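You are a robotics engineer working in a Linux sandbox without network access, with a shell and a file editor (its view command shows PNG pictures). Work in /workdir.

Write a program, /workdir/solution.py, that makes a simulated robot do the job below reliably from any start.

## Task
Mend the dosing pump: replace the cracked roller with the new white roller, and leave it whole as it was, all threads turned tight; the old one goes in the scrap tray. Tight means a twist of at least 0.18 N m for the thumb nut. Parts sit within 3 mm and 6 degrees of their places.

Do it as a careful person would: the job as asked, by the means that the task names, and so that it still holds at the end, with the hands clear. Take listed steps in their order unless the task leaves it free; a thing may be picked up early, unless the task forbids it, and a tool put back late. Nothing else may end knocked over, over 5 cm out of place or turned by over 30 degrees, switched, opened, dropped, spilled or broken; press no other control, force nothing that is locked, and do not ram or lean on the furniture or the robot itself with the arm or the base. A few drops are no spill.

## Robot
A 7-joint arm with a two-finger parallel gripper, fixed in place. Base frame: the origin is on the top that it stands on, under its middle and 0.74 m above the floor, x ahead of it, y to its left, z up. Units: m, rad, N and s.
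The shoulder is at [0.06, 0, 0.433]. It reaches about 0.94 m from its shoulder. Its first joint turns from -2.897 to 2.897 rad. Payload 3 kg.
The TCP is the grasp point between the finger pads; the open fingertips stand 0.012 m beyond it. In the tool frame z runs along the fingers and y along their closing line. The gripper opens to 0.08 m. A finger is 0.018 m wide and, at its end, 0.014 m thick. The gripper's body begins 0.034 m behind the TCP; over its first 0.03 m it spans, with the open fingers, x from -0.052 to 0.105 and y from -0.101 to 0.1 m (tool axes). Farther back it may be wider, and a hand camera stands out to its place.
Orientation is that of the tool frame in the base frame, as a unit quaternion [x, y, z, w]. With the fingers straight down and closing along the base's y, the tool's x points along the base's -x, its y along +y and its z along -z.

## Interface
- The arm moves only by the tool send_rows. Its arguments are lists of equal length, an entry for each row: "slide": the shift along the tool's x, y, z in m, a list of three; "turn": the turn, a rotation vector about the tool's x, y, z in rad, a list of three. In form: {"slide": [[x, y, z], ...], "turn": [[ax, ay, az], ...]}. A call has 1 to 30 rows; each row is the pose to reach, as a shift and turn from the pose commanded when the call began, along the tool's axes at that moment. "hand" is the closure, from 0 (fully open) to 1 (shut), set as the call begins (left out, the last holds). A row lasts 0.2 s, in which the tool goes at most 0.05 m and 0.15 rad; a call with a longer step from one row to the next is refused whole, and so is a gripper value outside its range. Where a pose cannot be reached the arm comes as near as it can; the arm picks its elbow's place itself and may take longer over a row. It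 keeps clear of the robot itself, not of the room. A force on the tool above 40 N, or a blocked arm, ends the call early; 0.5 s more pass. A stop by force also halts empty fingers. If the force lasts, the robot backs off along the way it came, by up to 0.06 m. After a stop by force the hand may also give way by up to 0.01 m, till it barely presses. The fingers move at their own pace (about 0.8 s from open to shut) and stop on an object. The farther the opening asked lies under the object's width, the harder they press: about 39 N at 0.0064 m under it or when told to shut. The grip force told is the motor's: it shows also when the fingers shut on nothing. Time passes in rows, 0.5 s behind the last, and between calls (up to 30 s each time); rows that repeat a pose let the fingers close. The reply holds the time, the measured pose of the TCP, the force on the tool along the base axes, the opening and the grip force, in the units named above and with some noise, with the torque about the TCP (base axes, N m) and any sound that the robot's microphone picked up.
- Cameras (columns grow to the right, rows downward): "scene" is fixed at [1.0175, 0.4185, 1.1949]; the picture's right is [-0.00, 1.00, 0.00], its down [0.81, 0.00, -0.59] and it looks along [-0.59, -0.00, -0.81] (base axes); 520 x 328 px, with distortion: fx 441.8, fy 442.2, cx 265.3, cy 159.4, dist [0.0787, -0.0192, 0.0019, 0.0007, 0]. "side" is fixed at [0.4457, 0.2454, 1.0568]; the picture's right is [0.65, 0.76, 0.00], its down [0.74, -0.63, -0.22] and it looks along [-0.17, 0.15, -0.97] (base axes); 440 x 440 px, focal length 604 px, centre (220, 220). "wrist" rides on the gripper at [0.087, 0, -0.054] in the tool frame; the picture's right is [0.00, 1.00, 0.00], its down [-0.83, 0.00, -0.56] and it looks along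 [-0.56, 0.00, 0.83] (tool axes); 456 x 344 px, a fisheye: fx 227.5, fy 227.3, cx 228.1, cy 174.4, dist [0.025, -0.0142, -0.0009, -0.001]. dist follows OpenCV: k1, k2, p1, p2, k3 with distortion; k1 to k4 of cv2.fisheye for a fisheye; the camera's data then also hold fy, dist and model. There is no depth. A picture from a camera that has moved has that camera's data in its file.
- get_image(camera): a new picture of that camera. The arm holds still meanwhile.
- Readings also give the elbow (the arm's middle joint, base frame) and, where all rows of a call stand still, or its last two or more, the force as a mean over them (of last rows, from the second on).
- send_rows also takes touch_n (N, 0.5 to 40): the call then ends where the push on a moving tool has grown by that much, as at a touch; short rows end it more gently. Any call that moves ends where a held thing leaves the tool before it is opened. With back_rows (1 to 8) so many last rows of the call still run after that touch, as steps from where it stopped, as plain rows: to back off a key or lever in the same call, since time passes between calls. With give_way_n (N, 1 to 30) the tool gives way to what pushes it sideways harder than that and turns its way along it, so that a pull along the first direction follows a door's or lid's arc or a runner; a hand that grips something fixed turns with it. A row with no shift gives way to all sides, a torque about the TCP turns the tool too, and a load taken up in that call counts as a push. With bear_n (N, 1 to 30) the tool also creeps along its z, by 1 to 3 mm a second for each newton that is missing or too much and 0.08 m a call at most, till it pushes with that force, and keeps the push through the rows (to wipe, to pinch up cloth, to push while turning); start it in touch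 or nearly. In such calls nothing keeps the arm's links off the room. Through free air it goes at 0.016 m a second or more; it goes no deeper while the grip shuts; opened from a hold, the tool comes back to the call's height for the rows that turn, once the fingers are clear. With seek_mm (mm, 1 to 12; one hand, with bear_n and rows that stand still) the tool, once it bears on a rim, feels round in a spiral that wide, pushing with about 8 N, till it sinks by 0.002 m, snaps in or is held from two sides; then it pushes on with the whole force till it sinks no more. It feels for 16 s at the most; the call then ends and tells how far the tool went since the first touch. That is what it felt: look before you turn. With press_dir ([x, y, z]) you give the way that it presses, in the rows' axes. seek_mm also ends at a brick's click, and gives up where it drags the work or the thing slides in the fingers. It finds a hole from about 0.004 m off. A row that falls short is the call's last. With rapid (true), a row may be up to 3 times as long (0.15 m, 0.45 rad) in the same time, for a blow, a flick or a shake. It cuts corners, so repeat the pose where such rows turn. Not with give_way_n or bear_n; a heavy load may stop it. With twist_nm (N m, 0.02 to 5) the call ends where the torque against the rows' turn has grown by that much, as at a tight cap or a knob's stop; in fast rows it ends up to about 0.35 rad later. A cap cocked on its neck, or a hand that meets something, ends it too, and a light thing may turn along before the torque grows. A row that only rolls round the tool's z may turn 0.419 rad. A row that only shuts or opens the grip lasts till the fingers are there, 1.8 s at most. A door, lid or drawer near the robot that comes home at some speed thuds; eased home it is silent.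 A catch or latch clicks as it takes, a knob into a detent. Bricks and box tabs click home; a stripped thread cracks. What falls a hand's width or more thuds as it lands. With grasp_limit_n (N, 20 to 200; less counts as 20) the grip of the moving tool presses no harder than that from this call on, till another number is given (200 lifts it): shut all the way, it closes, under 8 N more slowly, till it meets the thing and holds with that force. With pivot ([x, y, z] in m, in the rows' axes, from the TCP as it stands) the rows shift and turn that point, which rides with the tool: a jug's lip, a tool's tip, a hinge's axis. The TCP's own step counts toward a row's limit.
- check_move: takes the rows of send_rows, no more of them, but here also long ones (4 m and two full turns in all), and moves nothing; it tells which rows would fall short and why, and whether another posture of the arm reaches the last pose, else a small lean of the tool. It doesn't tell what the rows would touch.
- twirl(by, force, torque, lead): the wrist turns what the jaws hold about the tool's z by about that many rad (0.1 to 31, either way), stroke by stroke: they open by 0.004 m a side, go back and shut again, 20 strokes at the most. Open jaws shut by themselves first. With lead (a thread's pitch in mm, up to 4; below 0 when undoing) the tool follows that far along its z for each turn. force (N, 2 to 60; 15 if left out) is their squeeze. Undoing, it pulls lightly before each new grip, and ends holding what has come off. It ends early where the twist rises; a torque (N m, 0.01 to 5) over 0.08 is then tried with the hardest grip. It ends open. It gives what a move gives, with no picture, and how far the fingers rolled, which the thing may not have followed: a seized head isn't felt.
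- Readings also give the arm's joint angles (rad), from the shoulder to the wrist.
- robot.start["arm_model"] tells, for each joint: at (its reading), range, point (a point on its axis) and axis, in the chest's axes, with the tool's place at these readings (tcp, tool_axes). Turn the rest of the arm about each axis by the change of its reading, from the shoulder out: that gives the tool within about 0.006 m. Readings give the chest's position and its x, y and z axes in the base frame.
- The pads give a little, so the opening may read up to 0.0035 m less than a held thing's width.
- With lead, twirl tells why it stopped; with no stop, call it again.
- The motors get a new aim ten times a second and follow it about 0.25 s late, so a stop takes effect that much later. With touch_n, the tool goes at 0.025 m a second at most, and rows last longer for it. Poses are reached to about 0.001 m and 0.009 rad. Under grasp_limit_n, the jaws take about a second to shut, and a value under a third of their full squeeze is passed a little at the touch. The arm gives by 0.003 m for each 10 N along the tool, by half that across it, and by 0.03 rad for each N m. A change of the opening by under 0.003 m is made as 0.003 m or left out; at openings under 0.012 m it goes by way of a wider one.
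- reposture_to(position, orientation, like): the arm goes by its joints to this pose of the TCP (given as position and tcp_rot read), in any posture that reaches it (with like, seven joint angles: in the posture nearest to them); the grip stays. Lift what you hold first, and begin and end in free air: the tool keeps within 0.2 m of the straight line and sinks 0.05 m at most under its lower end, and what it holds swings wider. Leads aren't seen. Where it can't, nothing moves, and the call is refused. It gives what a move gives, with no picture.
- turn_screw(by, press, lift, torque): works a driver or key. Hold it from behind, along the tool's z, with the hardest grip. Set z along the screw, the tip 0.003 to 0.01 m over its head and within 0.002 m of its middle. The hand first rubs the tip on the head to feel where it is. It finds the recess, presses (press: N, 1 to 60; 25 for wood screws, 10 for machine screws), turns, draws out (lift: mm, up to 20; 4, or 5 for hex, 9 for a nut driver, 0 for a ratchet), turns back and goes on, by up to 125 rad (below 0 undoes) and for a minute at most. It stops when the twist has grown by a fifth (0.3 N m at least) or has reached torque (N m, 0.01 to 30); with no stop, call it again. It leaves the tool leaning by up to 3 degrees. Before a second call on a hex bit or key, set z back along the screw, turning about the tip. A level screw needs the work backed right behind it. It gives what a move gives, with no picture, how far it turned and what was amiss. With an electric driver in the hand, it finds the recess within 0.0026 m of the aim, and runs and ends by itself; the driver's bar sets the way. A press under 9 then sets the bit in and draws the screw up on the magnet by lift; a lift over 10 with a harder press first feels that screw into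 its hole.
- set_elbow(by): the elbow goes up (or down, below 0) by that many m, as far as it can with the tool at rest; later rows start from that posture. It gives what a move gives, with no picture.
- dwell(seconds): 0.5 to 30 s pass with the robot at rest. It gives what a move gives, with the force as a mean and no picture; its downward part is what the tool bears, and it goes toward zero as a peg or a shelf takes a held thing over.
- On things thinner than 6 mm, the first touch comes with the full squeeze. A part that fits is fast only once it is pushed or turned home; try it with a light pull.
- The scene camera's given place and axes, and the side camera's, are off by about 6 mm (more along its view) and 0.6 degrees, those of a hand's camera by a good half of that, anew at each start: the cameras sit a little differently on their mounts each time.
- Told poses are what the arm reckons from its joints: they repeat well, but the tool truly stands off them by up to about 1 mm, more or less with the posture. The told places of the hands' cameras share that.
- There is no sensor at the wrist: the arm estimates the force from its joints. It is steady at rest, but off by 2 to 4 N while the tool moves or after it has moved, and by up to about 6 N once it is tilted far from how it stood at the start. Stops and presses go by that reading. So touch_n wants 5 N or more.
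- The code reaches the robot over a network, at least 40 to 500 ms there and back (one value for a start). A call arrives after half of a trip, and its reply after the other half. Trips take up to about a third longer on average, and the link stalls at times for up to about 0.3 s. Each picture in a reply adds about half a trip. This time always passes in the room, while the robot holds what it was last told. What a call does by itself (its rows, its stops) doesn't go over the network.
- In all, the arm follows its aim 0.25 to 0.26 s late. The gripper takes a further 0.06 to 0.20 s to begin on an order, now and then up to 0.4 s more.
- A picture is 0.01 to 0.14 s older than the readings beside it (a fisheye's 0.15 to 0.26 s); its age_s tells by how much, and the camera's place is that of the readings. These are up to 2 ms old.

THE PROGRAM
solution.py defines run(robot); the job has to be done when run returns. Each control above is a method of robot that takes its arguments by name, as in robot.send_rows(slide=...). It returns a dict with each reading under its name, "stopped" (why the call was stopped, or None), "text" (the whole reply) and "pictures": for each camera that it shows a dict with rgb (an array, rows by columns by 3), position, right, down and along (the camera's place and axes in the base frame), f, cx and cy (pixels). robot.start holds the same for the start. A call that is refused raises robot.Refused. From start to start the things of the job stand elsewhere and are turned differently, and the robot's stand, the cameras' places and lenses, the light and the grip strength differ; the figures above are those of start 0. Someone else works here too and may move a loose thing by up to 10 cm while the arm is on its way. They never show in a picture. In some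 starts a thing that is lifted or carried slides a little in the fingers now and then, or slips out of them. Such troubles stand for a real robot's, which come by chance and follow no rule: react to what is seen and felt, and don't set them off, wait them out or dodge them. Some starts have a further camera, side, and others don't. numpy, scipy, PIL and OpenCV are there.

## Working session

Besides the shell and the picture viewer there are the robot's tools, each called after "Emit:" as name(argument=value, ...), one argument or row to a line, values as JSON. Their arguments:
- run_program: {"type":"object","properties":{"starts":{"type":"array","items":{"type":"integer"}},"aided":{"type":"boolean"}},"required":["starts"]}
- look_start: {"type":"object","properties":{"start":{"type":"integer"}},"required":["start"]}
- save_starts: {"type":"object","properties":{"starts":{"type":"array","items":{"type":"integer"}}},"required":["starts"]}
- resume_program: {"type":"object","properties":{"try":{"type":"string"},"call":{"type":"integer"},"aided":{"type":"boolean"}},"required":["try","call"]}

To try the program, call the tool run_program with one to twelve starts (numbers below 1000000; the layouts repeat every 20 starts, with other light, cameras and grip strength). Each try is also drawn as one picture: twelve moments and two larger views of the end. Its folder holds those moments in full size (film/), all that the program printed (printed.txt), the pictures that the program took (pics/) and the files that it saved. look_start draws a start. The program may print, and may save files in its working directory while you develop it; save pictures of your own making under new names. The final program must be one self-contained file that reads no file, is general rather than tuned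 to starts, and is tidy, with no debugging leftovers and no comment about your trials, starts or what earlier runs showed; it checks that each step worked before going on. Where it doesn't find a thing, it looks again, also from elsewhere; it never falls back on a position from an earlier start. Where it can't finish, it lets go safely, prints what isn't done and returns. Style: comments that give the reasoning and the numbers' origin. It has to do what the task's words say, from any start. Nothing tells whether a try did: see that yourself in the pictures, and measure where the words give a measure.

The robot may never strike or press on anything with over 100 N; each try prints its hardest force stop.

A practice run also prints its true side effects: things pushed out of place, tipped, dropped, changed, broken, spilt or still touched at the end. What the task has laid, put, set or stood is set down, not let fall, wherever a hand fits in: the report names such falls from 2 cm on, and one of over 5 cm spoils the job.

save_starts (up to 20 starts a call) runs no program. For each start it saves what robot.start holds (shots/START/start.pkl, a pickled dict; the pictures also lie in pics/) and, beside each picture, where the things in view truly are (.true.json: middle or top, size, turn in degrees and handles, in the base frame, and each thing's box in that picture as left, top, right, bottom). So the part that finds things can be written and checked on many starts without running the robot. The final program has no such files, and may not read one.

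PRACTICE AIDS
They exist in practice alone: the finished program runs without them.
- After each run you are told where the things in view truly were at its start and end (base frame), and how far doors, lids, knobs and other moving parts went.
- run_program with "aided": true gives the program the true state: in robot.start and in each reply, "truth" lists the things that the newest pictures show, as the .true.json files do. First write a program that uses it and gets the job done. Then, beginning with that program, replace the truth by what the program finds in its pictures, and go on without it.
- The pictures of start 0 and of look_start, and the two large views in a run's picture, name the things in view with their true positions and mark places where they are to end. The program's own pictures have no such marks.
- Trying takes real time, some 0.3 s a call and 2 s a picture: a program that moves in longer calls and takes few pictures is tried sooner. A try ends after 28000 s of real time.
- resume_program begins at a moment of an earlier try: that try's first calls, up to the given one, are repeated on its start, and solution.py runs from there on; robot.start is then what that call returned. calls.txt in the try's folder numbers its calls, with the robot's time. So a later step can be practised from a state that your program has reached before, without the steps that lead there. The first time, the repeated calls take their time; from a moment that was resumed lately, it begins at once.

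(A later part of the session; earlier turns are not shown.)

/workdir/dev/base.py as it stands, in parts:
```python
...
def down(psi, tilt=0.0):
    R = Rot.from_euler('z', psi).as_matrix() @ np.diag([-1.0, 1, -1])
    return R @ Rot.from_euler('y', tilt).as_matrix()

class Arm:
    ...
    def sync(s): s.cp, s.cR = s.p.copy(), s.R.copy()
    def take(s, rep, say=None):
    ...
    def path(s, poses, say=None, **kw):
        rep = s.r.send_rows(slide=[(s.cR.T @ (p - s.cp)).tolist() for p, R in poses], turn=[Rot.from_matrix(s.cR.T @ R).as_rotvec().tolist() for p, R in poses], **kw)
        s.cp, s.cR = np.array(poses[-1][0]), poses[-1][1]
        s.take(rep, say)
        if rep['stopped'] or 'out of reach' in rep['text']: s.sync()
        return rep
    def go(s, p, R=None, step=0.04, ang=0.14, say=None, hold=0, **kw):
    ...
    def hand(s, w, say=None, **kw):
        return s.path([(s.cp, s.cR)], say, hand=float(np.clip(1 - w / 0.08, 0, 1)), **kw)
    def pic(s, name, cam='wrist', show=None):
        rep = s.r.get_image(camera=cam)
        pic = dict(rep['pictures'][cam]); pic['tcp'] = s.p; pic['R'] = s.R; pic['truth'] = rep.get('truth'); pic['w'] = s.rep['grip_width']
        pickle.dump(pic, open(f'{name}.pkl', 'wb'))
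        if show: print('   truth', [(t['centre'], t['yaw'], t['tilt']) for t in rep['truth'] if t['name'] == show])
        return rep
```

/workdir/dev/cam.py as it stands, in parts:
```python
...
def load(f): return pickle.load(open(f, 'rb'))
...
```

```bash
cd /workdir; cat > dev/core0.py <<'EOF'
import cv2, pickle
import numpy as np
from collections import namedtuple
from scipy.optimize import least_squares
from scipy.spatial.transform import Rotation as Rot
UP = np.array([0.0, 0.0, 1.0])

class Pose:
    def __init__(self, p=(0, 0, 0), R=np.eye(3)):
        self.p, self.R = np.array(p, float), np.array(R, float)
    def __call__(self, points): return np.asarray(points) @ self.R.T + self.p
    def local(self, points): return (np.asarray(points) - self.p) @ self.R
    def __mul__(self, o): return Pose(self(o.p), self.R @ o.R)
    def inv(self): return Pose(-self.p @ self.R, self.R.T)
    def nudged(self, d): return self * Pose(d[:3], Rot.from_rotvec(d[3:]).as_matrix())
def turn(axis, a): return Rot.from_euler(axis, a).as_matrix()

Cyl = namedtuple('Cyl', 'x y r z0 z1 tone edges', defaults=(None, 'tsb'))
Box = namedtuple('Box', 'x y hx hy z0 z1 tone edges', defaults=(None, 't'))

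class View:
    def __init__(self, pic):
        self.rgb = np.asarray(pic['rgb'], np.float32)
        self.told = Pose(pic['position'], Rot.from_matrix(np.array([pic['right'], pic['down'], pic['along']]).T).as_matrix())
        self.cam = self.told
        self.f = np.array([pic['f'], pic.get('fy', pic['f'])]); self.c = np.array([pic['cx'], pic['cy']])
        self.k = np.array(pic.get('dist', np.zeros(5))); self.fisheye = pic.get('model') == 'fisheye'
        self.tool = Pose(pic['tcp'], pic['R']); self.w = pic.get('w', 0.08)
    def project(self, P, cam=None):
        q = (cam or self.cam).local(P); k = self.k
        r = np.hypot(q[..., 0], q[..., 1]) + 1e-12; a = np.arctan2(r, q[..., 2]); s = a * a
        return q[..., :2] * (a * (1 + s * (k[0] + s * (k[1] + s * (k[2] + s * k[3])))) / r)[..., None] * self.f + self.c

def hidden(P, eye, solids):
    d = eye - P; out = np.zeros(len(P), bool); eps = 2e-4
    d = np.where(np.abs(d) < 1e-9, 1e-9, d)
    for s in solids:
        slabs = [(2, s.z0 + eps, s.z1 - eps)]
        if isinstance(s, Cyl):
            o = P[:, :2] - (s.x, s.y); a = (d[:, :2] ** 2).sum(1); b = (o * d[:, :2]).sum(1)
            root = np.sqrt(np.maximum(b * b - a * ((o * o).sum(1) - (s.r - eps) ** 2), 0))
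            lo, hi = np.maximum((-b - root) / a, 0), np.minimum((-b + root) / a, 1)
        else:
            lo, hi = 0, 1
            slabs += [(0, s.x - s.hx + eps, s.x + s.hx - eps), (1, s.y - s.hy + eps, s.y + s.hy - eps)]
        for i, a, b in slabs:
            ta, tb = (a - P[:, i]) / d[:, i], (b - P[:, i]) / d[:, i]
            lo, hi = np.maximum(lo, np.minimum(ta, tb)), np.minimum(hi, np.maximum(ta, tb))
        out |= hi > lo
    return out

def outline(solids, eye, n=48):
    P, T, O, I = [], [], [], []
    def add(i, p, t, o):
        P.append(p); T.append(np.broadcast_to(t, p.shape)); O.append(np.broadcast_to(o, p.shape)); I.append(np.full(len(p), i))
    for i, s in enumerate(solids):
        if s.tone is None: continue
        c = np.array([s.x, s.y, 0])
        if isinstance(s, Cyl):
            a = np.arange(n) * 2 * np.pi / n; o = np.c_[np.cos(a), np.sin(a), 0 * a]
            if 't' in s.edges: add(i, c + s.r * o + s.z1 * UP, np.cross(UP, o), o)
            if 'b' in s.edges: add(i, c + s.r * o + s.z0 * UP, np.cross(UP, o), o)
            e = eye - c
            for sg in (-1, 1) if 's' in s.edges else ():
                a = np.arctan2(e[1], e[0]) + sg * np.arccos(min(s.r / np.hypot(e[0], e[1]), 1)); o = np.array([np.cos(a), np.sin(a), 0])
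                add(i, c + s.r * o + np.linspace(s.z0, s.z1, 18)[1:-1, None] * UP, UP, o)
        else:
            for o in np.array([[1, 0, 0], [-1, 0, 0], [0, 1, 0], [0, -1, 0.]]):
                t = np.cross(UP, o); h = np.array([s.hx, s.hy, 0])
                add(i, c + s.z1 * UP + h * o + np.linspace(-.8, .8, 12)[:, None] * h * t, t, o)
    return [np.concatenate(x) for x in (P, T, O, I)]

def hand_solids(w):
    return [Box(0, 0, .025, .11, -.11, -.03)] + [b for s in (-1, 1) for b in (Box(0, s * (w / 2 + .008), .012, .0095, -.012, .015), Box(0, s * (w / 2 + .018), .013, .014, -.04, -.004))]

def find_edges(v, solids, pose, reach, others=()):
    P, T, O, I = outline(solids, pose.local(v.cam.p)); W = pose(P)
    ok = ~hidden(P, pose.local(v.cam.p), solids)
    for s, q in [(hand_solids(v.w), v.tool), *others]: ok &= ~hidden(q.local(W), q.local(v.cam.p), s)
    px = v.project(W); t = v.project(pose(P + 1e-4 * T)) - px; t /= np.linalg.norm(t, axis=1)[:, None] + 1e-12
    nrm = np.c_[t[:, 1], -t[:, 0]]; nrm *= np.sign(((v.project(pose(P + 1e-4 * O)) - px) * nrm).sum(1))[:, None]
    h, w = v.rgb.shape[:2]
    ok &= (px > 8).all(1) & (px < (w - 8, h - 8)).all(1) & (np.linalg.norm(px - v.c, axis=1) < 225)
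    steps = np.arange(-reach - 1, reach + 1.01, 0.25)
    prof = sum(cv2.remap(v.rgb, (px[:, None] + steps[:, None] * nrm[:, None] + k * t[:, None]).astype(np.float32), None, cv2.INTER_CUBIC) for k in (-1, 0, 1)) / 3
    g = np.linalg.norm(prof[:, 6:] - prof[:, :-6], axis=2); st = steps[3:-3]
    peak = (g[:, 1:-1] >= g[:, :-2]) & (g[:, 1:-1] > g[:, 2:])
    sc = peak * g[:, 1:-1] * np.exp(-0.5 * (st[1:-1] / reach) ** 2)
    j = sc.argmax(1) + 1; r = np.arange(len(P)); a, b, c = g[r, j - 1], g[r, j], g[r, j + 1]
    off = st[j] + 0.25 * 0.5 * (a - c) / np.minimum(a - 2 * b + c, -1e-6)
    ok &= (sc.max(1) > 10)
    return ok, px + off[:, None] * nrm, nrm, np.minimum(b / 40, 1), I, px
EOF
cat > dev/dims.py <<'EOF'
import sys; sys.path.insert(0, 'dev')
from core0 import *
np.set_printoptions(precision=2, suppress=True, linewidth=160)
D = dict(bx=80, by=55, bz=50, fr=49, fz=56, rr=47, ri=40, rz=69, pr=7, pz=107, cu=15, cv=-55, chx=5.5, chy=3.5, cz=70, kr=15, kz0=111, er=11, nr=13, nz0=117, hr=11, eyer=7.5, eyez=90, rolr=10, bore=3.5)
def model(D, state):
    d = type('d', (), {k: v / 1000 for k, v in D.items()})
    S = [Box(0, 0, d.bx, d.by, 0, d.bz, 'w'), Cyl(0, 0, d.fr, d.bz, d.fz, 'b', 'b'), Cyl(0, 0, d.rr, d.fz, d.rz, 'b', 't'), Cyl(0, 0, d.ri, d.fz, d.rz, 'b', 't')]
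    for s in (-1, 1):
        S += [Cyl(s * .066, 0, d.pr, d.bz, d.pz, 'b'), Cyl(s * .066, 0, .003, d.pz, .125), Box(s * d.cu, d.cv, d.chx, d.chy, .05, d.cz, 'b')]
    S += [Box(0, -.045, .022, .008, .05, .0695)][:0]
    for a in np.radians([90, 210, 330]):
        S += [Cyl(.024 * np.cos(a), .024 * np.sin(a), d.rolr, .06, .086, 'w', 'ts'), Cyl(.024 * np.cos(a), .024 * np.sin(a), .003, .06, .094)]
        if state != 'open': S += [Cyl(.024 * np.cos(a), .024 * np.sin(a), d.eyer, .086, d.eyez, 'k', 'tb')]
    S += [Cyl(0, 0, .003, .06, .1)]
    if state != 'open': S += [Cyl(0, 0, d.hr, .086, .104, 'k')]
    if state in ('cover', 'shut'):
        S += [Cyl(0, 0, .0475, .069, .111), Cyl(0, 0, d.kr, d.kz0, .127, 'b')]
        for s in (-1, 1): S += [Cyl(s * .066, 0, d.er, d.pz, .111, 'b', 'tb'), Box(s * .055, 0, .008, .0105, .1065, .1115)]
    if state == 'shut':
        for s in (-1, 1): S += [Cyl(s * .066, 0, d.nr, d.nz0, .127, 'k'), Cyl(s * .066, 0, .008, .111, .117)]
    return S
files = [(f'runs/002_start0/a{i}.pkl', 'shut') for i in range(1, 8)] + [(f'runs/003_start0/n{i}.pkl', 'shut') for i in range(3)] + [('runs/004_start0/c0.pkl', 'cover'), ('runs/005_start0/ear.pkl', 'cover')] + \
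    [(f'runs/005_start0/s{i}.pkl', 'spider') for i in range(6)] + [(f'runs/005_start0/r{i}.pkl', 'open') for i in range(5)] + [(f'runs/006_start0/k{i}.pkl', 'open') for i in range(2)]
V = [(View(pickle.load(open(f, 'rb'))), s) for f, s in files]
pump0 = Pose([0.17324, 0.42073, 0], turn('z', np.pi / 4)); keys = list(D); x = np.r_[np.zeros(9), list(D.values())]; x0 = x.copy()
def unpack(x): return x[:6] / 1000, pump0.nudged(np.array([x[6], x[7], 0, 0, 0, x[8]]) / 1000), dict(zip(keys, x[9:]))
for reach in (6, 5, 4, 3, 2, 2):
    m, pump, D = unpack(x); E = []
    for v, s in V:
        v.cam = v.told.nudged(m); E.append(find_edges(v, model(D, s), pump, reach))
    def res(x, parts=False):
        m, pump, D = unpack(x); out = []
        for (v, s), (ok, e, n, w, I, _) in zip(V, E):
            P = outline(model(D, s), pump.local(v.cam.p))[0][ok]
            out.append(((v.project(pump(P), v.told.nudged(m)) - e[ok]) * n[ok]).sum(1) * w[ok])
        return out if parts else np.concatenate(out + [(x - x0) * 0.02])
    x = least_squares(res, x, loss='cauchy', f_scale=reach / 5, max_nfev=6, diff_step=None).x
    print(reach, x[:9], np.median(np.abs(res(x))))
print({k: round(float(v), 2) for k, v in unpack(x)[2].items()}); print([round(float(np.median(np.abs(r))), 2) for r in res(x, True)])
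ims = []
for i in (1, 5, 10, 13, 19, 23):
    v, s = V[i]; ok, e, n, w, I, px = E[i]; sc = 3
    im = cv2.resize(v.rgb[:, :, ::-1].astype(np.uint8), None, fx=sc, fy=sc, interpolation=cv2.INTER_CUBIC)
    for p, q in zip(px[ok], e[ok]):
        cv2.line(im, tuple(np.round((p + .5) * sc - .5).astype(int)), tuple(np.round((q + .5) * sc - .5).astype(int)), (0, 0, 255), 1); cv2.circle(im, tuple(np.round((p + .5) * sc - .5).astype(int)), 1, (0, 255, 0), -1)
    c = np.clip((v.project(pump([0, 0, .08])) * sc).astype(int), (420, 270), (456 * 3 - 420, 344 * 3 - 270))
    ims.append(im[c[1] - 270:c[1] + 270, c[0] - 420:c[0] + 420][::-1, ::-1])
cv2.imwrite('v/m1.png', np.vstack([np.hstack(ims[i:i + 2]) for i in (0, 2, 4)]))
EOF
time python dev/dims.py
```

```text
6 [ 0.25 -3.52 -0.08 -2.55  1.99  3.55 -0.92 -0.34 -1.5 ] 1.0606887501777302
5 [-0.19 -3.59  0.25  0.91  1.67  4.84 -0.52 -0.13 -1.88] 0.7098539042049953
4 [-0.3  -3.55  0.28  1.33  1.95  5.09 -0.46 -0.05 -1.95] 0.6402452436381518
3 [-0.38 -3.5   0.3   1.72  2.23  4.94 -0.44 -0.04 -1.76] 0.5748177214536964
2 [-0.46 -3.39  0.31  2.37  2.7   4.48 -0.45 -0.05 -1.23] 0.4799594346196804
2 [-0.5  -3.37  0.31  2.48  2.97  4.32 -0.46 -0.05 -1.18] 0.4717435968120299
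{'bx': 75.88, 'by': 54.35, 'bz': 50.64, 'fr': 49.55, 'fz': 56.0, 'rr': 47.87, 'ri': 40.75, 'rz': 68.02, 'pr': 7.56, 'pz': 106.51, 'cu': 15.43, 'cv': -57.99, 'chx': 5.87, 'chy': -0.0, 'cz': 67.59, 'kr': 14.54, 'kz0': 111.59, 'er': 10.11, 'nr': 13.3, 'nz0': 114.12, 'hr': 10.57, 'eyer': 7.86, 'eyez': 87.12, 'rolr': 10.07, 'bore': 3.5}
[0.58, 0.62, 0.71, 0.63, 0.3, 0.53, 0.39, 0.55, 0.47, 0.26, 0.54, 0.55, 0.32, 0.69, 0.82, 0.53, 0.54, 0.35, 0.51, 0.49, 0.61, 0.42, 0.27, 0.28, 0.3]
real	1m3.519s
user	1m8.016s
sys	0m0.294s
```

View /workdir/v/m1.png

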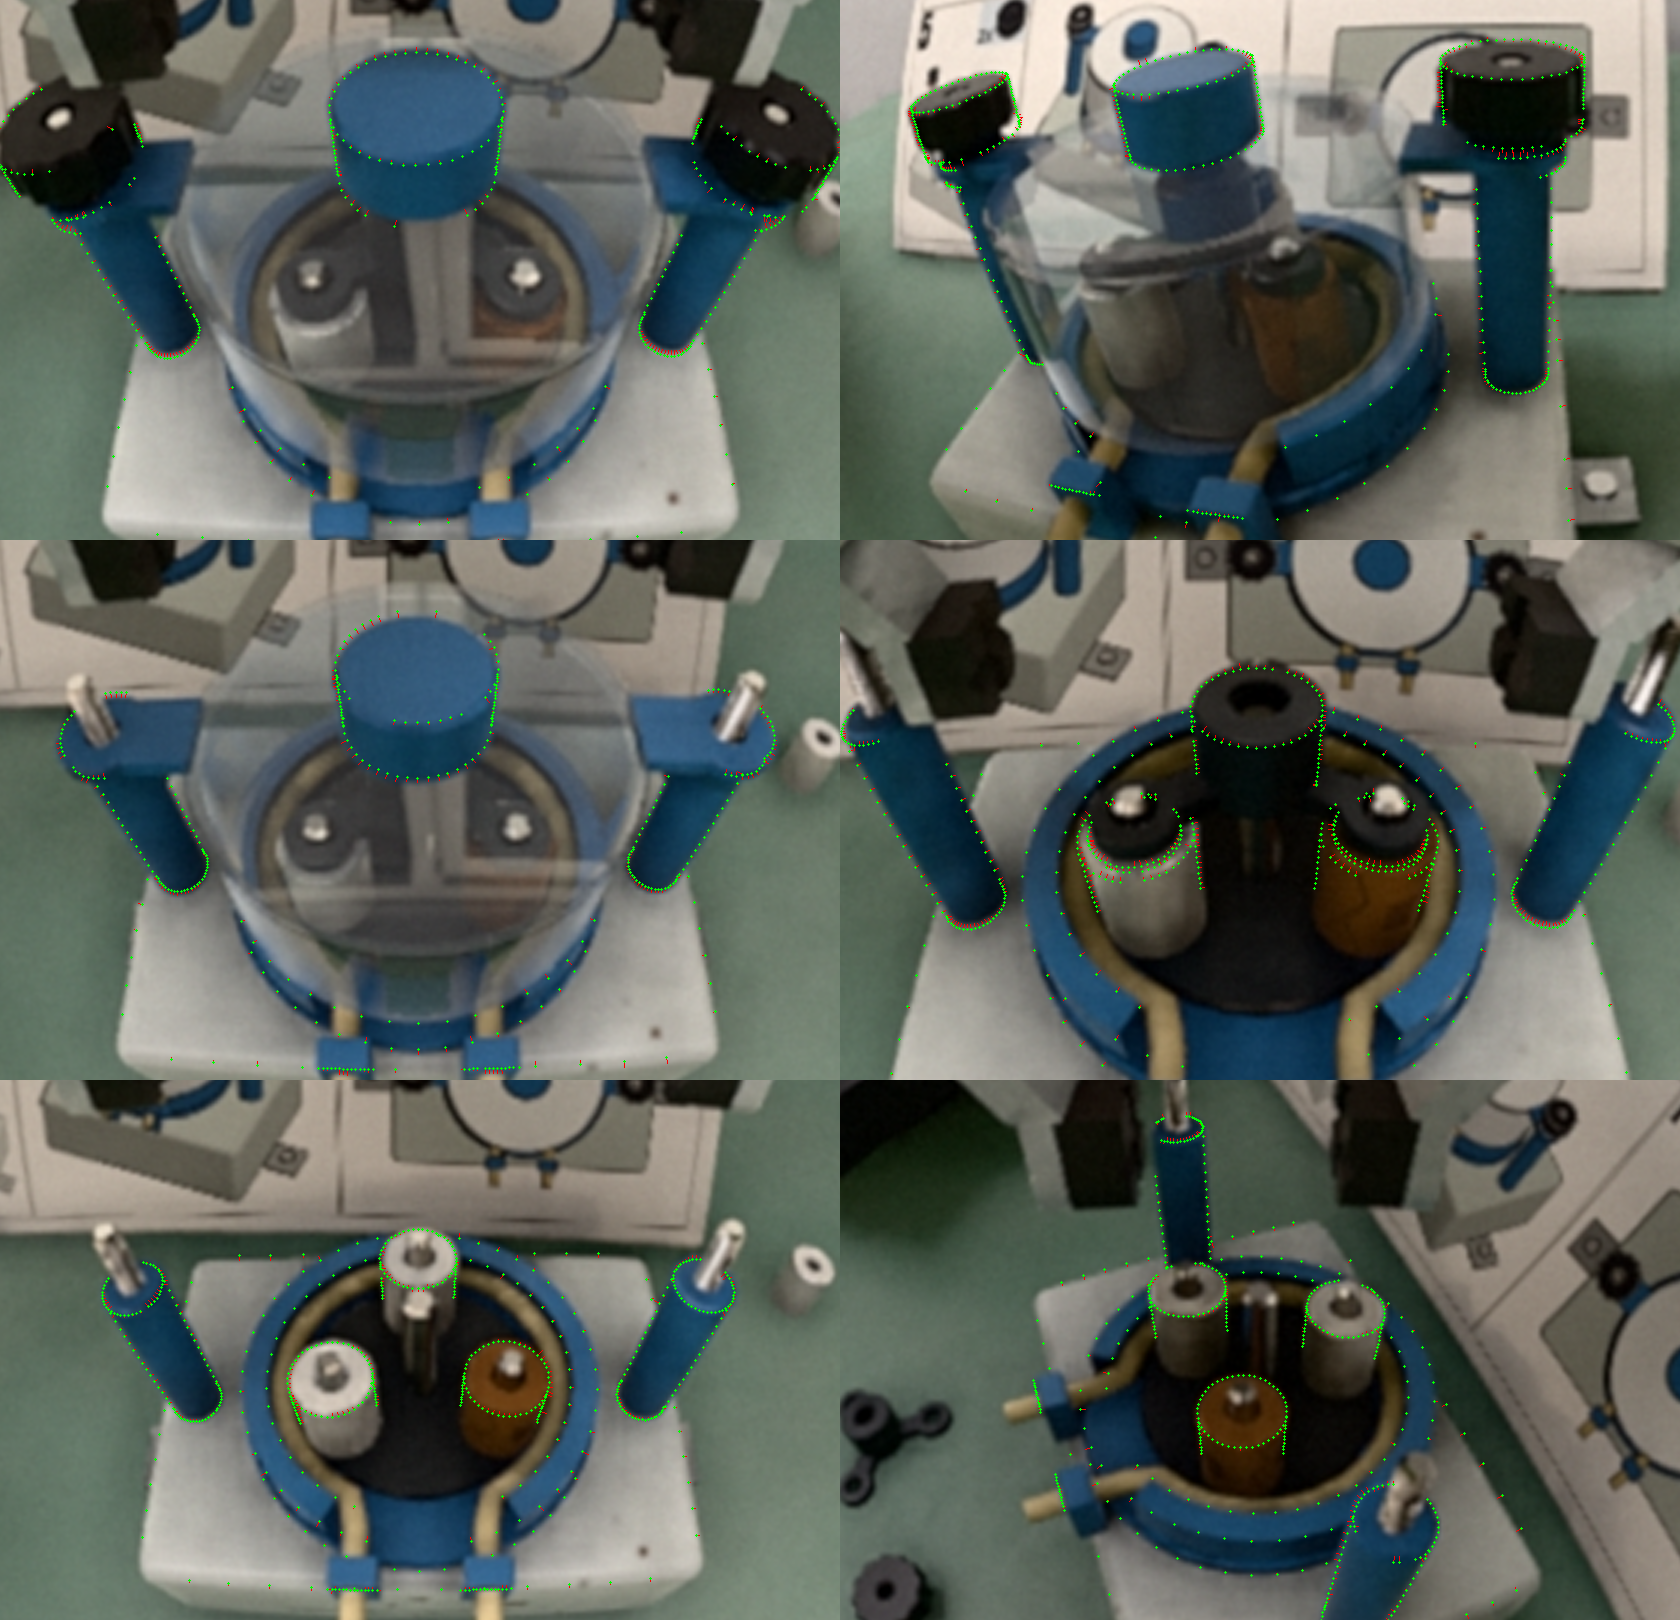

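```bash
cd /workdir; cat > dev/rect.py <<'EOF'
import sys; sys.path.insert(0, 'dev')
from core0 import *
m=np.array([-0.5,-3.37,0.31,2.48,2.97,4.32])/1000
pump=Pose([0.17324, 0.42073, 0], turn('z', np.pi / 4)).nudged(np.array([-.46,-.05,0,0,0,-1.2])/1000)
def rect(f,plane,val,xr,yr,s,pose=pump,g=10):
    v=View(pickle.load(open(f,'rb'))); v.cam=v.told.nudged(m)
    A,B=np.meshgrid(np.arange(xr[0]*s,xr[1]*s)/s,np.arange(yr[1]*s,yr[0]*s,-1)/s)
    P=np.stack([A,B,0*A+val] if plane=='z' else [A,0*A+val,B],-1)/1000
    im=cv2.remap((v.rgb[:,:,::-1]/255)**.75*255,v.project(pose(P)).astype(np.float32),None,cv2.INTER_CUBIC).clip(0,255).astype(np.uint8); o=im.copy()
    for a in range(xr[0],xr[1],g): cv2.line(o,(int((a-xr[0])*s),0),(int((a-xr[0])*s),2000),(0,0,255)); cv2.putText(im,str(a),(int((a-xr[0])*s)+1,12),0,.35,(0,255,255))
    for a in range(yr[0],yr[1],g): cv2.line(o,(0,int((yr[1]-a)*s)),(2000,int((yr[1]-a)*s)),(0,0,255)); cv2.putText(im,str(a),(0,int((yr[1]-a)*s)-1),0,.35,(0,255,255))
    return cv2.addWeighted(im,.75,o,.25,0)
if __name__=='__main__':
    a=rect('runs/005_start0/s3.pkl','z',50,(-90,90),(-80,70),4.8); b=rect('runs/005_start0/s3.pkl','z',68.5,(-90,90),(-80,70),4.8)
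    c=rect('runs/005_start0/r4.pkl','y',0,(-90,90),(40,140),4.8); d=rect('runs/002_start0/a6.pkl','y',0,(-90,90),(40,140),4.8)
    cv2.imwrite('v/m1.png',np.vstack([np.hstack([a,b]),np.hstack([c,d])]))
EOF
python dev/rect.py
```

```text
(no output)
```

View /workdir/v/m1.png

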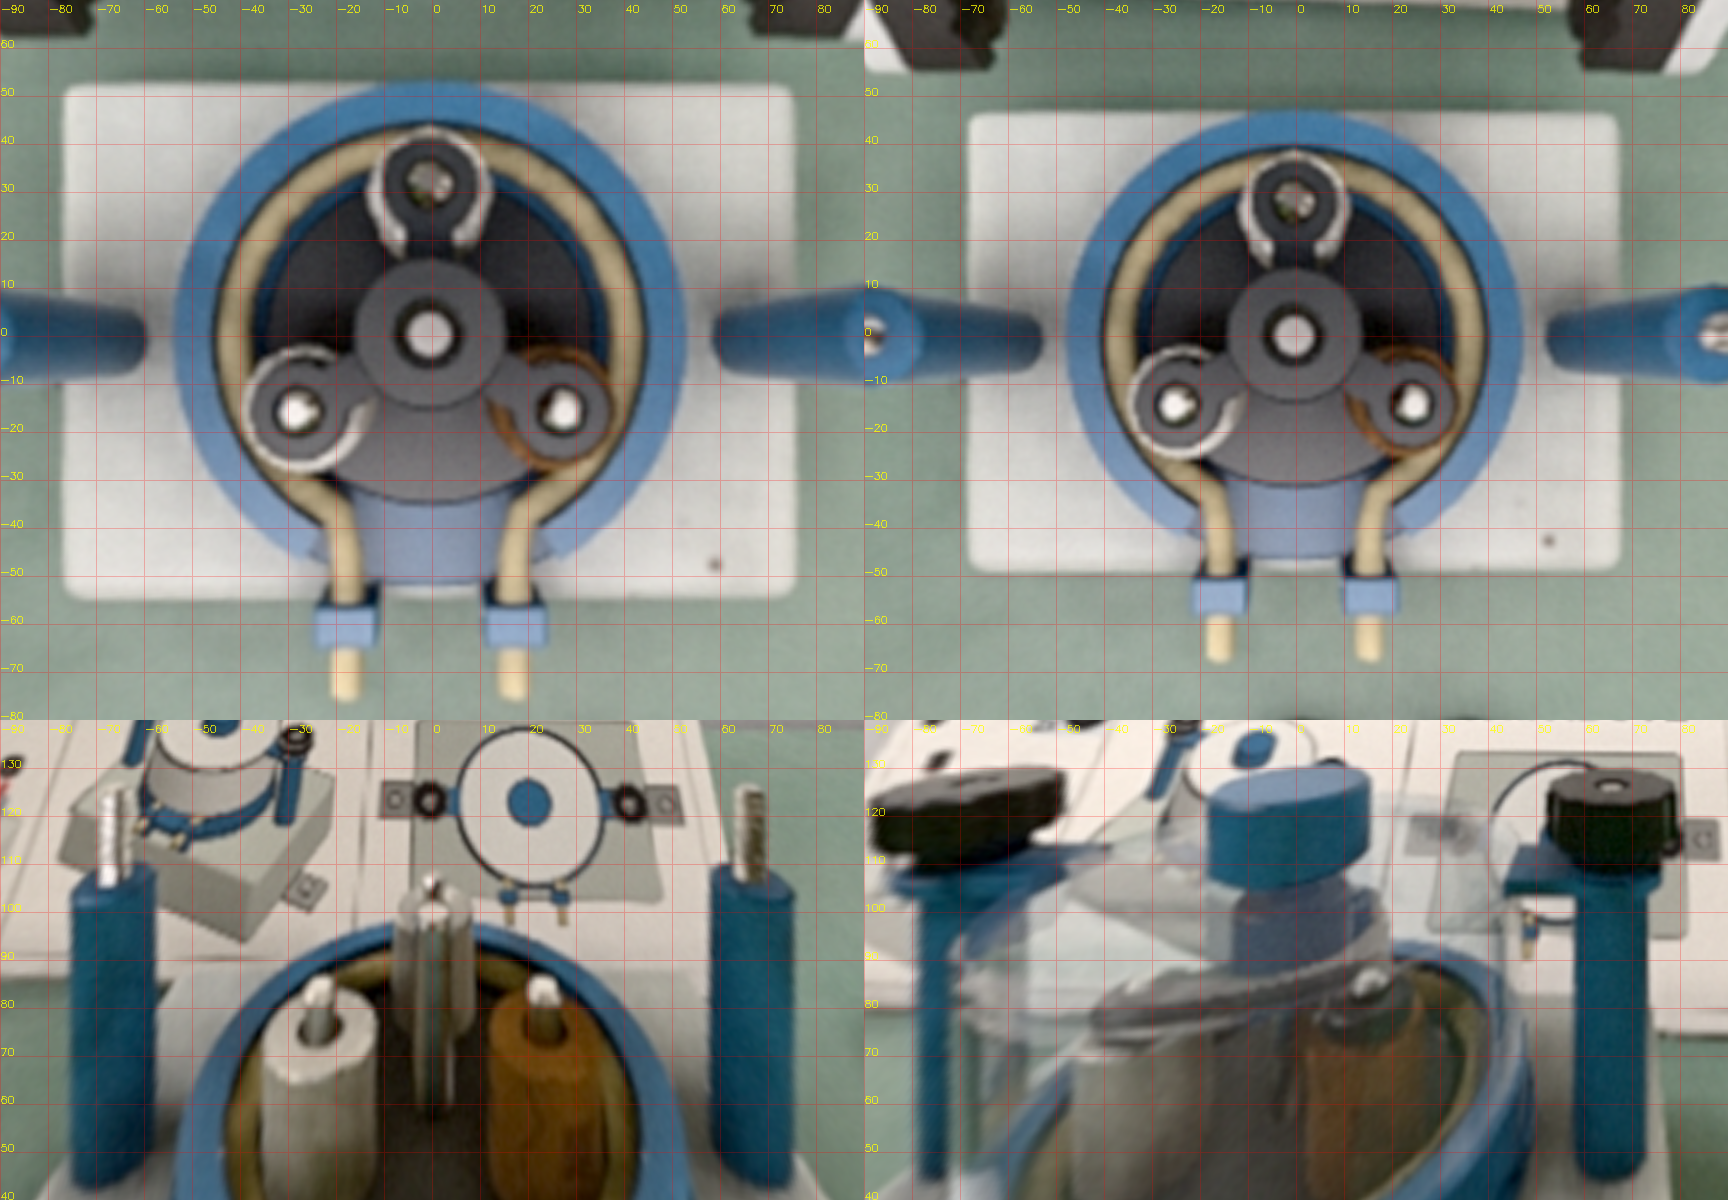

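```bash
cd /workdir; cat > dev/dims2.py <<'EOF'
import sys; sys.path.insert(0, 'dev')
from core0 import *
np.set_printoptions(precision=2, suppress=True, linewidth=160)
D = dict(bx=76, by=53, bz=49, foot=50, fr=49, rr=47, ri=40, rz=69, pr=7.5, pz=107, cu=15.5, cv=-54, chx=5.5, chy=4, cz=68.5, kr=15, kz0=111, kz1=127, er=11, nr=13, nz0=116, hr=11, eyer=7.8, eyez=90, rolr=10)
def model(D, state):
    d = type('d', (), {k: v / 1000 for k, v in D.items()})
    S = [Box(0, 0, d.bx, d.by, 0, d.bz, 'w'), Cyl(0, 0, d.fr, d.foot, .055, 'b', 'b'), Cyl(0, 0, d.rr, .055, d.rz, 'b', 't'), Cyl(0, 0, d.ri, .055, d.rz, 'b', 't')]
    for s in (-1, 1):
        S += [Cyl(s * .066, 0, d.pr, d.foot, d.pz, 'b'), Cyl(s * .066, 0, .003, d.pz, .125), Box(s * d.cu, d.cv, d.chx, d.chy, .05, d.cz, 'b')]
    for a in np.radians([90, 210, 330]):
        S += [Cyl(.024 * np.cos(a), .024 * np.sin(a), d.rolr, .06, .086, 'w', 'ts'), Cyl(.024 * np.cos(a), .024 * np.sin(a), .003, .06, .094)]
        if state != 'open': S += [Cyl(.024 * np.cos(a), .024 * np.sin(a), d.eyer, .086, d.eyez, 'k', 'tb')]
    S += [Cyl(0, 0, .003, .06, .1)]
    if state != 'open': S += [Cyl(0, 0, d.hr, .086, .104, 'k')]
    if state in ('cover', 'shut'):
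        S += [Cyl(0, 0, .0475, .069, .1105), Cyl(0, 0, d.kr, d.kz0, d.kz1, 'b')]
        for s in (-1, 1): S += [Cyl(s * .066, 0, d.er, d.pz, .111, 'b', 'tb'), Box(s * .055, 0, .008, .0105, .1065, .1115)]
    if state == 'shut':
        for s in (-1, 1): S += [Cyl(s * .066, 0, d.nr, d.nz0, .127, 'k'), Cyl(s * .066, 0, .008, .111, .117)]
    return S
files = [(f'runs/002_start0/a{i}.pkl', 'shut') for i in range(1, 8)] + [(f'runs/003_start0/n{i}.pkl', 'shut') for i in range(3)] + [('runs/004_start0/c0.pkl', 'cover')] + \
    [(f'runs/005_start0/s{i}.pkl', 'spider') for i in range(6)] + [(f'runs/005_start0/r{i}.pkl', 'open') for i in range(5)] + [(f'runs/006_start0/k{i}.pkl', 'open') for i in range(2)]
V = [(View(pickle.load(open(f, 'rb'))), s) for f, s in files]
pump0 = Pose([0.17324, 0.42073, 0], turn('z', np.pi / 4)); keys = list(D); nd = len(keys)
g = np.r_[[-0.5,-3.37,0.31,2.48,2.97,4.32], list(D.values())]; g0 = g.copy(); loc = np.zeros((len(V), 6))
mid = Pose([0, 0, .15])
def pose(l): return (pump0 * mid).nudged(l / 1000) * mid.inv()
def res(v, s, E, g, l):
    ok, e, n, w, I, _ = E; p = pose(l)
    P = outline(model(dict(zip(keys, g[6:])), s), pump0.local(v.cam.p))[0][ok]
    return ((v.project(p(P), v.told.nudged(g[:6] / 1000)) - e[ok]) * n[ok]).sum(1)
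for reach in (4, 4, 3, 3, 2, 2, 2, 2, 1.5, 1.5):
    N = len(g) + loc.size; H = np.zeros((N, N)); b = np.zeros(N); med = []; EE = []
    for i, (v, s) in enumerate(V):
        v.cam = v.told.nudged(g[:6] / 1000); E = find_edges(v, model(dict(zip(keys, g[6:])), s), pose(loc[i]), reach); EE.append(E)
        r = res(v, s, E, g, loc[i]); J = np.zeros((len(r), N))
        for k in range(len(g)): J[:, k] = (res(v, s, E, g + 0.01 * np.eye(len(g))[k], loc[i]) - r) / 0.01
        for k in range(6): J[:, len(g) + 6 * i + k] = (res(v, s, E, g, loc[i] + 0.01 * np.eye(6)[k]) - r) / 0.01
        w = E[3][E[0]] ** 2 / (1 + (r / (reach / 5)) ** 2); H += J.T @ (J * w[:, None]); b += J.T @ (w * r); med.append(np.median(np.abs(r)))
    pw = 1 / np.r_[[3] * 3, [6] * 3, [2] * nd, ([.5] * 3 + [2] * 3) * len(V)] ** 2
    dx = -np.linalg.solve(H + np.diag(pw), b + pw * np.r_[g - g0, loc.ravel()]); g += dx[:len(g)]; loc += dx[len(g):].reshape(-1, 6)
print(g[:6], {k: round(float(v), 2) for k, v in zip(keys, g[6:])})
for f, l, m in zip(files, loc, med): print(f[0][5:], l, round(m, 2))
EOF
time python dev/dims2.py
```

```text
[-0.74 -3.28  0.02  2.21  1.97  3.1 ] {'bx': 77.68, 'by': 54.72, 'bz': 47.71, 'foot': 51.24, 'fr': 49.71, 'rr': 47.94, 'ri': 40.88, 'rz': 68.23, 'pr': 7.61, 'pz': 106.68, 'cu': 15.99, 'cv': -54.13, 'chx': 5.74, 'chy': 3.96, 'cz': 68.15, 'kr': 14.67, 'kz0': 112.23, 'kz1': 126.93, 'er': 10.08, 'nr': 13.49, 'nz0': 117.57, 'hr': 10.74, 'eyer': 7.67, 'eyez': 91.21, 'rolr': 10.12}
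002_start0/a1.pkl [ 0.52 -0.34  0.01  0.69 -1.16  0.11] 0.3
002_start0/a2.pkl [ 0.01  0.58  0.67  1.45 -0.95  0.23] 0.29
002_start0/a3.pkl [ 0.3   0.72 -0.42  0.66 -0.3   0.51] 0.28
002_start0/a4.pkl [ 0.18 -1.09  0.08 -1.02  0.82 -1.44] 0.26
002_start0/a5.pkl [ 0.01 -0.8   0.23 -0.82  0.52 -0.46] 0.26
002_start0/a6.pkl [-0.47 -0.46  0.19 -0.67  0.46  0.46] 0.27
002_start0/a7.pkl [ 0.2   0.26 -0.27 -0.89  2.31 -0.58] 0.26
003_start0/n0.pkl [-0.04 -0.29 -0.36 -0.19  0.17 -0.86] 0.26
003_start0/n1.pkl [-0.11  0.02  0.05  0.69  0.55 -0.38] 0.23
003_start0/n2.pkl [-0.08 -0.02 -0.03  0.57 -0.46  0.42] 0.24
004_start0/c0.pkl [-0.2  -0.81 -0.66  0.    0.2   0.41] 0.28
005_start0/s0.pkl [ 0.03 -0.22 -0.26  0.59  0.14  0.85] 0.32
005_start0/s1.pkl [ 0.23  0.65  0.47  1.32 -0.78 -0.11] 0.23
005_start0/s2.pkl [-0.3   0.69  0.08  1.17 -0.34  1.66] 0.27
005_start0/s3.pkl [-0.27 -0.32 -0.25 -2.09  2.07  0.94] 0.34
005_start0/s4.pkl [ 0.04 -0.78  0.   -1.48  1.07 -1.59] 0.32
005_start0/s5.pkl [-0.2   0.08 -0.06  0.47 -0.22 -0.02] 0.26
005_start0/r0.pkl [-0.36  0.66 -0.44  1.17  0.11  0.95] 0.26
005_start0/r1.pkl [ 0.33  0.18  0.18  0.34 -0.69 -0.25] 0.23
005_start0/r2.pkl [-0.2  -0.68 -0.54 -0.86  0.21  1.09] 0.21
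005_start0/r3.pkl [ 0.03  0.65 -0.02 -0.41 -0.27 -0.05] 0.25
005_start0/r4.pkl [ 0.06 -0.48 -0.03 -1.05  0.   -0.14] 0.21
006_start0/k0.pkl [-0.54  0.46 -0.37  0.43  0.39 -1.72] 0.23
006_start0/k1.pkl [-0.44  0.2  -0.06  0.38 -0.15 -0.68] 0.32
real	0m21.540s
user	0m41.706s
sys	0m0.154s
```

```bash
cd /workdir; cat dev/base.py > solution.py; cat >> solution.py <<'EOF'

def run(robot):
    a = Arm(robot)
    C = np.array([0.17324, 0.42073, 0]); yaw = np.radians(45)
    u = np.array([np.cos(yaw), np.sin(yaw), 0]); v = np.array([-u[1], u[0], 0]); z = Z
    psi = yaw + np.pi / 2; D = down(psi)
    a.go(C - 0.05 * v + 0.33 * z, D)
    P = C + 0.17 * z; log = []
    for i, d in enumerate((u, -u, v, -v, z, v, -v, z, z)):
        a.go(P + 0.04 * d); q0 = a.rep['joint angles']; a.go(P); q1 = a.rep['joint angles']; a.pic(f'b{i}a')
        a.take(robot.dwell(seconds=1)); a.pic(f'b{i}b'); log.append((q0, q1))
    pickle.dump(log, open('log.pkl', 'wb'))
EOF
```

```text
(no output)
```

Emit:
run_program(
  starts=[0,20],
  aided=true,
)

```text
start 0: the program ran to its end; ended at 40 s after 46 calls; force stops 0; side effects: none; picture: runs/008_start0/film.png
truly, at the start (base frame, m): white roller middle [0.156, 0.438, 0.073], turned 45.0 degrees; white roller middle [0.167, 0.398, 0.073], turned 45.0 degrees; white roller middle [0.24, 0.587, 0.013], turned 134.0 degrees; roller spider middle [0.169, 0.425, 0.095], turned 45.0 degrees; pump cover middle [0.173, 0.421, 0.098], turned 45.0 degrees; thumb nut middle [0.127, 0.374, 0.119], turned 45.0 degrees; thumb nut middle [0.22, 0.467, 0.119], turned 45.0 degrees; cracked roller middle [0.197, 0.427, 0.073], turned 45.0 degrees; scrap tray top [0.427, 0.557, 0.004], turned -102.0 degrees
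truly, at the end (base frame, m): white roller middle [0.156, 0.438, 0.073], turned 45.0 degrees; white roller middle [0.167, 0.398, 0.073], turned 45.0 degrees; white roller middle [0.24, 0.587, 0.013], turned 134.0 degrees; roller spider middle [0.169, 0.425, 0.095], turned 45.0 degrees; pump cover middle [0.173, 0.421, 0.098], turned 45.0 degrees; thumb nut middle [0.127, 0.374, 0.119], turned 45.0 degrees; thumb nut middle [0.22, 0.467, 0.119], turned 45.0 degrees; cracked roller middle [0.197, 0.427, 0.073], turned 45.0 degrees; scrap tray top [0.427, 0.557, 0.004], turned -102.0 degrees; pump leaflet middle [-0.027, 0.507, 0.133], turned 43.0 degrees; scrap tray middle [0.427, 0.557, 0.011], turned -102.0 degrees

start 20: the program ran to its end; ended at 44 s after 46 calls; force stops 0; side effects: none; picture: runs/008_start20/film.png
truly, at the start (base frame, m): white roller middle [0.156, 0.438, 0.073], turned 45.0 degrees; white roller middle [0.167, 0.398, 0.073], turned 45.0 degrees; white roller middle [0.24, 0.587, 0.013], turned 134.0 degrees; roller spider middle [0.169, 0.425, 0.095], turned 45.0 degrees; pump cover middle [0.173, 0.421, 0.098], turned 45.0 degrees; thumb nut middle [0.127, 0.374, 0.119], turned 45.0 degrees; thumb nut middle [0.22, 0.467, 0.119], turned 45.0 degrees; cracked roller middle [0.197, 0.427, 0.073], turned 45.0 degrees; scrap tray top [0.427, 0.557, 0.004], turned -102.0 degrees; pump leaflet middle [-0.027, 0.507, 0.133], turned 43.0 degrees
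truly, at the end (base frame, m): white roller middle [0.156, 0.438, 0.073], turned 45.0 degrees; white roller middle [0.167, 0.398, 0.073], turned 45.0 degrees; white roller middle [0.24, 0.587, 0.013], turned 134.0 degrees; roller spider middle [0.169, 0.425, 0.095], turned 45.0 degrees; pump cover middle [0.173, 0.421, 0.098], turned 45.0 degrees; thumb nut middle [0.127, 0.374, 0.119], turned 45.0 degrees; thumb nut middle [0.22, 0.467, 0.119], turned 45.0 degrees; cracked roller middle [0.197, 0.427, 0.073], turned 45.0 degrees; scrap tray top [0.427, 0.557, 0.004], turned -102.0 degrees; pump leaflet middle [-0.027, 0.507, 0.133], turned 43.0 degrees; scrap tray middle [0.427, 0.557, 0.011], turned -102.0 degrees
```

```bash
cd /workdir; cat > dev/lash.py <<'EOF'
import glob
src=open('dev/dims2.py').read(); exec(src[:src.index('files =')])
D={'bx': 77.68, 'by': 54.72, 'bz': 47.71, 'foot': 51.24, 'fr': 49.71, 'rr': 47.94, 'ri': 40.88, 'rz': 68.23, 'pr': 7.61, 'pz': 106.68, 'cu': 15.99, 'cv': -54.13, 'chx': 5.74, 'chy': 3.96, 'cz': 68.15, 'kr': 14.67, 'kz0': 112.23, 'kz1': 126.93, 'er': 10.08, 'nr': 13.49, 'nz0': 117.57, 'hr': 10.74, 'eyer': 7.67, 'eyez': 91.21, 'rolr': 10.12}
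S=model(D,'shut'); pump0 = Pose([0.17324, 0.42073, 0], turn('z', np.pi / 4))
for R in sorted(glob.glob('runs/*'))[-2:]:
    log=pickle.load(open(R+'/log.pkl','rb'))
    for i in range(9):
        out=[]
        for k in 'ab':
            v=View(pickle.load(open(f'{R}/b{i}{k}.pkl','rb'))); p=pump0
            for reach in (12,10,8,6,4,3,2,2):
                ok,e,n,w,I,_=find_edges(v,S,p,reach); P=outline(S,p.local(v.cam.p))[0][ok]
                x=least_squares(lambda x:((v.project(p.nudged(np.r_[x[:3],0,0,x[3]]/1000)(P))-e[ok])*n[ok]).sum(1)*w[ok],np.zeros(4),loss='cauchy',f_scale=reach/5).x
                p=p.nudged(np.r_[x[:3],0,0,x[3]]/1000)
            out+=[pump0.local(p.p)*1000]
        print(i,*out,v.tool.local(v.told.p)*1000,np.sign(np.round(np.subtract(log[i][1],log[i][0]),3)).astype(int),np.array(log[i][1][:3]))
EOF
python dev/lash.py
```

```text
0 [-0.3   2.73  1.83] [-0.55  2.84  1.61] [ 85.63  -0.13 -54.3 ] [ 1 -1  1  1 -1 -1  1] [1.07 0.25 0.2 ]
1 [-0.37  2.59  1.75] [-0.7   2.86  1.67] [ 85.77   0.23 -54.  ] [ 1  1 -1 -1  1  1 -1] [1.11 0.25 0.17]
2 [-0.26  2.93  1.8 ] [-0.49  2.85  1.66] [ 85.77  -0.2  -54.  ] [-1 -1 -1  1  1 -1 -1] [1.1  0.25 0.18]
3 [-0.47  2.93  1.62] [-0.54  2.85  1.57] [ 85.63   0.03 -54.1 ] [ 1  1  1 -1 -1  1  1] [1.09 0.25 0.18]
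4 [-0.32  3.16  2.07] [-0.38  2.98  1.74] [ 85.63  -0.25 -54.1 ] [ 1  1 -1 -1 -1 -1  1] [1.07 0.25 0.2 ]
5 [-0.13  2.9   1.98] [-0.4   2.65  1.75] [ 85.84  -0.27 -54.3 ] [-1 -1  0  1  1 -1 -1] [1.06 0.25 0.21]
6 [-0.36  2.9   1.63] [-0.51  2.57  1.45] [ 85.91  -0.05 -53.9 ] [ 1  1 -1 -1  1  1  1] [1.1  0.25 0.18]
7 [-0.37  3.08  2.17] [-0.56  2.92  1.65] [ 85.91  -0.05 -54.  ] [ 1  1 -1 -1 -1 -1  1] [1.09 0.25 0.19]
8 [-0.33  2.46  1.36] [-0.6   2.86  1.69] [ 85.7    0.02 -54.  ] [ 1  1 -1 -1 -1 -1  1] [1.07 0.25 0.2 ]
0 [-0.9   2.45  0.67] [-1.07  2.22  0.48] [ 85.74  -0.14 -54.38] [ 1 -1  1  1 -1 -1  1] [ 1.64  0.26 -0.28]
1 [-1.08  2.28  0.51] [-1.04  2.24  0.47] [ 85.6   -0.42 -54.18] [-1  1  1 -1  1  1 -1] [ 1.62  0.26 -0.27]
2 [-0.85  1.31  0.37] [-1.08  2.27  0.44] [ 85.6   -0.14 -54.08] [-1 -1 -1  1  1 -1 -1] [ 1.65  0.26 -0.29]
3 [-1.05  1.93  0.67] [-1.1   2.13  0.66] [ 85.81  -0.07 -54.48] [ 1  1  1 -1 -1  1  1] [ 1.64  0.26 -0.28]
4 [-1.13  2.15  0.71] [-1.03  2.21  0.72] [ 85.6   -0.42 -54.38] [-1  1  1 -1  1 -1 -1] [ 1.61  0.26 -0.26]
5 [-0.83  2.17  0.66] [-0.99  2.17  0.74] [ 85.74  -0.43 -54.58] [-1 -1 -1  1  1 -1 -1] [ 1.64  0.26 -0.28]
6 [-0.96  2.26  0.76] [-0.97  2.23  0.62] [ 85.67  -0.35 -54.38] [ 1  1  1 -1 -1  1  1] [ 1.63  0.26 -0.27]
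7 [-1.28  2.25  0.09] [-0.98  2.26  0.67] [ 85.6   -0.28 -54.58] [ 1  1  1 -1  1 -1 -1] [ 1.67  0.26 -0.31]
8 [-1.02  2.12  0.89] [-1.05  2.22  0.62] [ 85.67  -0.35 -54.38] [-1  1  1 -1  1 -1 -1] [ 1.65  0.26 -0.29]
```

```bash
cd /workdir
cat dev/base.py > solution.py; cat >> solution.py <<'EOF'

def run(robot):
    a = Arm.__new__(Arm); a.r = robot; a.take(robot.dwell(seconds=0.5)); a.sync()
    C = np.array([0.17324, 0.42073, 0]); yaw = np.radians(45)
    u = np.array([np.cos(yaw), np.sin(yaw), 0]); v = np.array([-u[1], u[0], 0]); z = Z
    psi = yaw + np.pi / 2; D = down(psi)
    N = C + 0.066 * u + 0.1255 * z
    def yawn(): 
        r = robot.get_image(camera='wrist'); return [t['yaw'] for t in r['truth'] if t['name'] == 'thumb nut' and t['centre'][2] > 0.1]
    def probe(tag):
        r1 = a.take(robot.dwell(seconds=0.5)); R1 = a.R; r2 = a.hand(0.036)
        print(tag, 'g', r1['grasp_force'], 'T held', r1['torque'][2], 'open', r2['torque'][2], 'diff %.2f' % (r1['torque'][2] - r2['torque'][2]), 'dq', np.subtract(r2['joint angles'], r1['joint angles']) * 1000, yawn())
    a.hand(0.036); a.go(N, down(psi + 1.3))
    ang = 1.3
    for i in range(14):
        a.hand(0); ang -= 0.13; r = a.go(N, down(psi + ang)); probe(f'step {i} T={r["torque"][2]}')
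    for i in range(4):
        a.go(N, down(psi + 0.5 + i * 0.13)); a.hand(0); a.go(N, down(psi - 0.5), ang=0.04, twist_nm=0.3, say='twist'); probe('tw')
    a.go(N, down(psi + 0.5)); a.take(robot.twirl(by=1.5, force=20, torque=0.25, lead=1.0), 'twirl'); a.sync(); print(yawn())
    a.go(N, down(psi + 0.5)); a.take(robot.twirl(by=1.5, force=60, torque=0.5, lead=1.0), 'twirl'); a.sync(); print(yawn())
    a.go(N, down(psi - 0.5)); ang = -0.5
    for i in range(12):
        a.hand(0); ang += 0.06; r = a.go(N, down(psi + ang)); probe(f'undo {i} T={r["torque"][2]}')
    a.hand(0); a.go(N, down(psi + 1.57), ang=0.3); a.hand(0.036); a.go(N, down(psi - 1.57), ang=0.4); a.hand(0); a.go(N, down(psi + 1.57), ang=0.3)
    for i in range(3):
        a.go(N, down(psi - 1.57), ang=0.2, twist_nm=0.3, say='twist'); probe('tw'); a.go(N, down(psi + 1.57), ang=0.4); a.hand(0)
EOF
```

```text
(no output)
```

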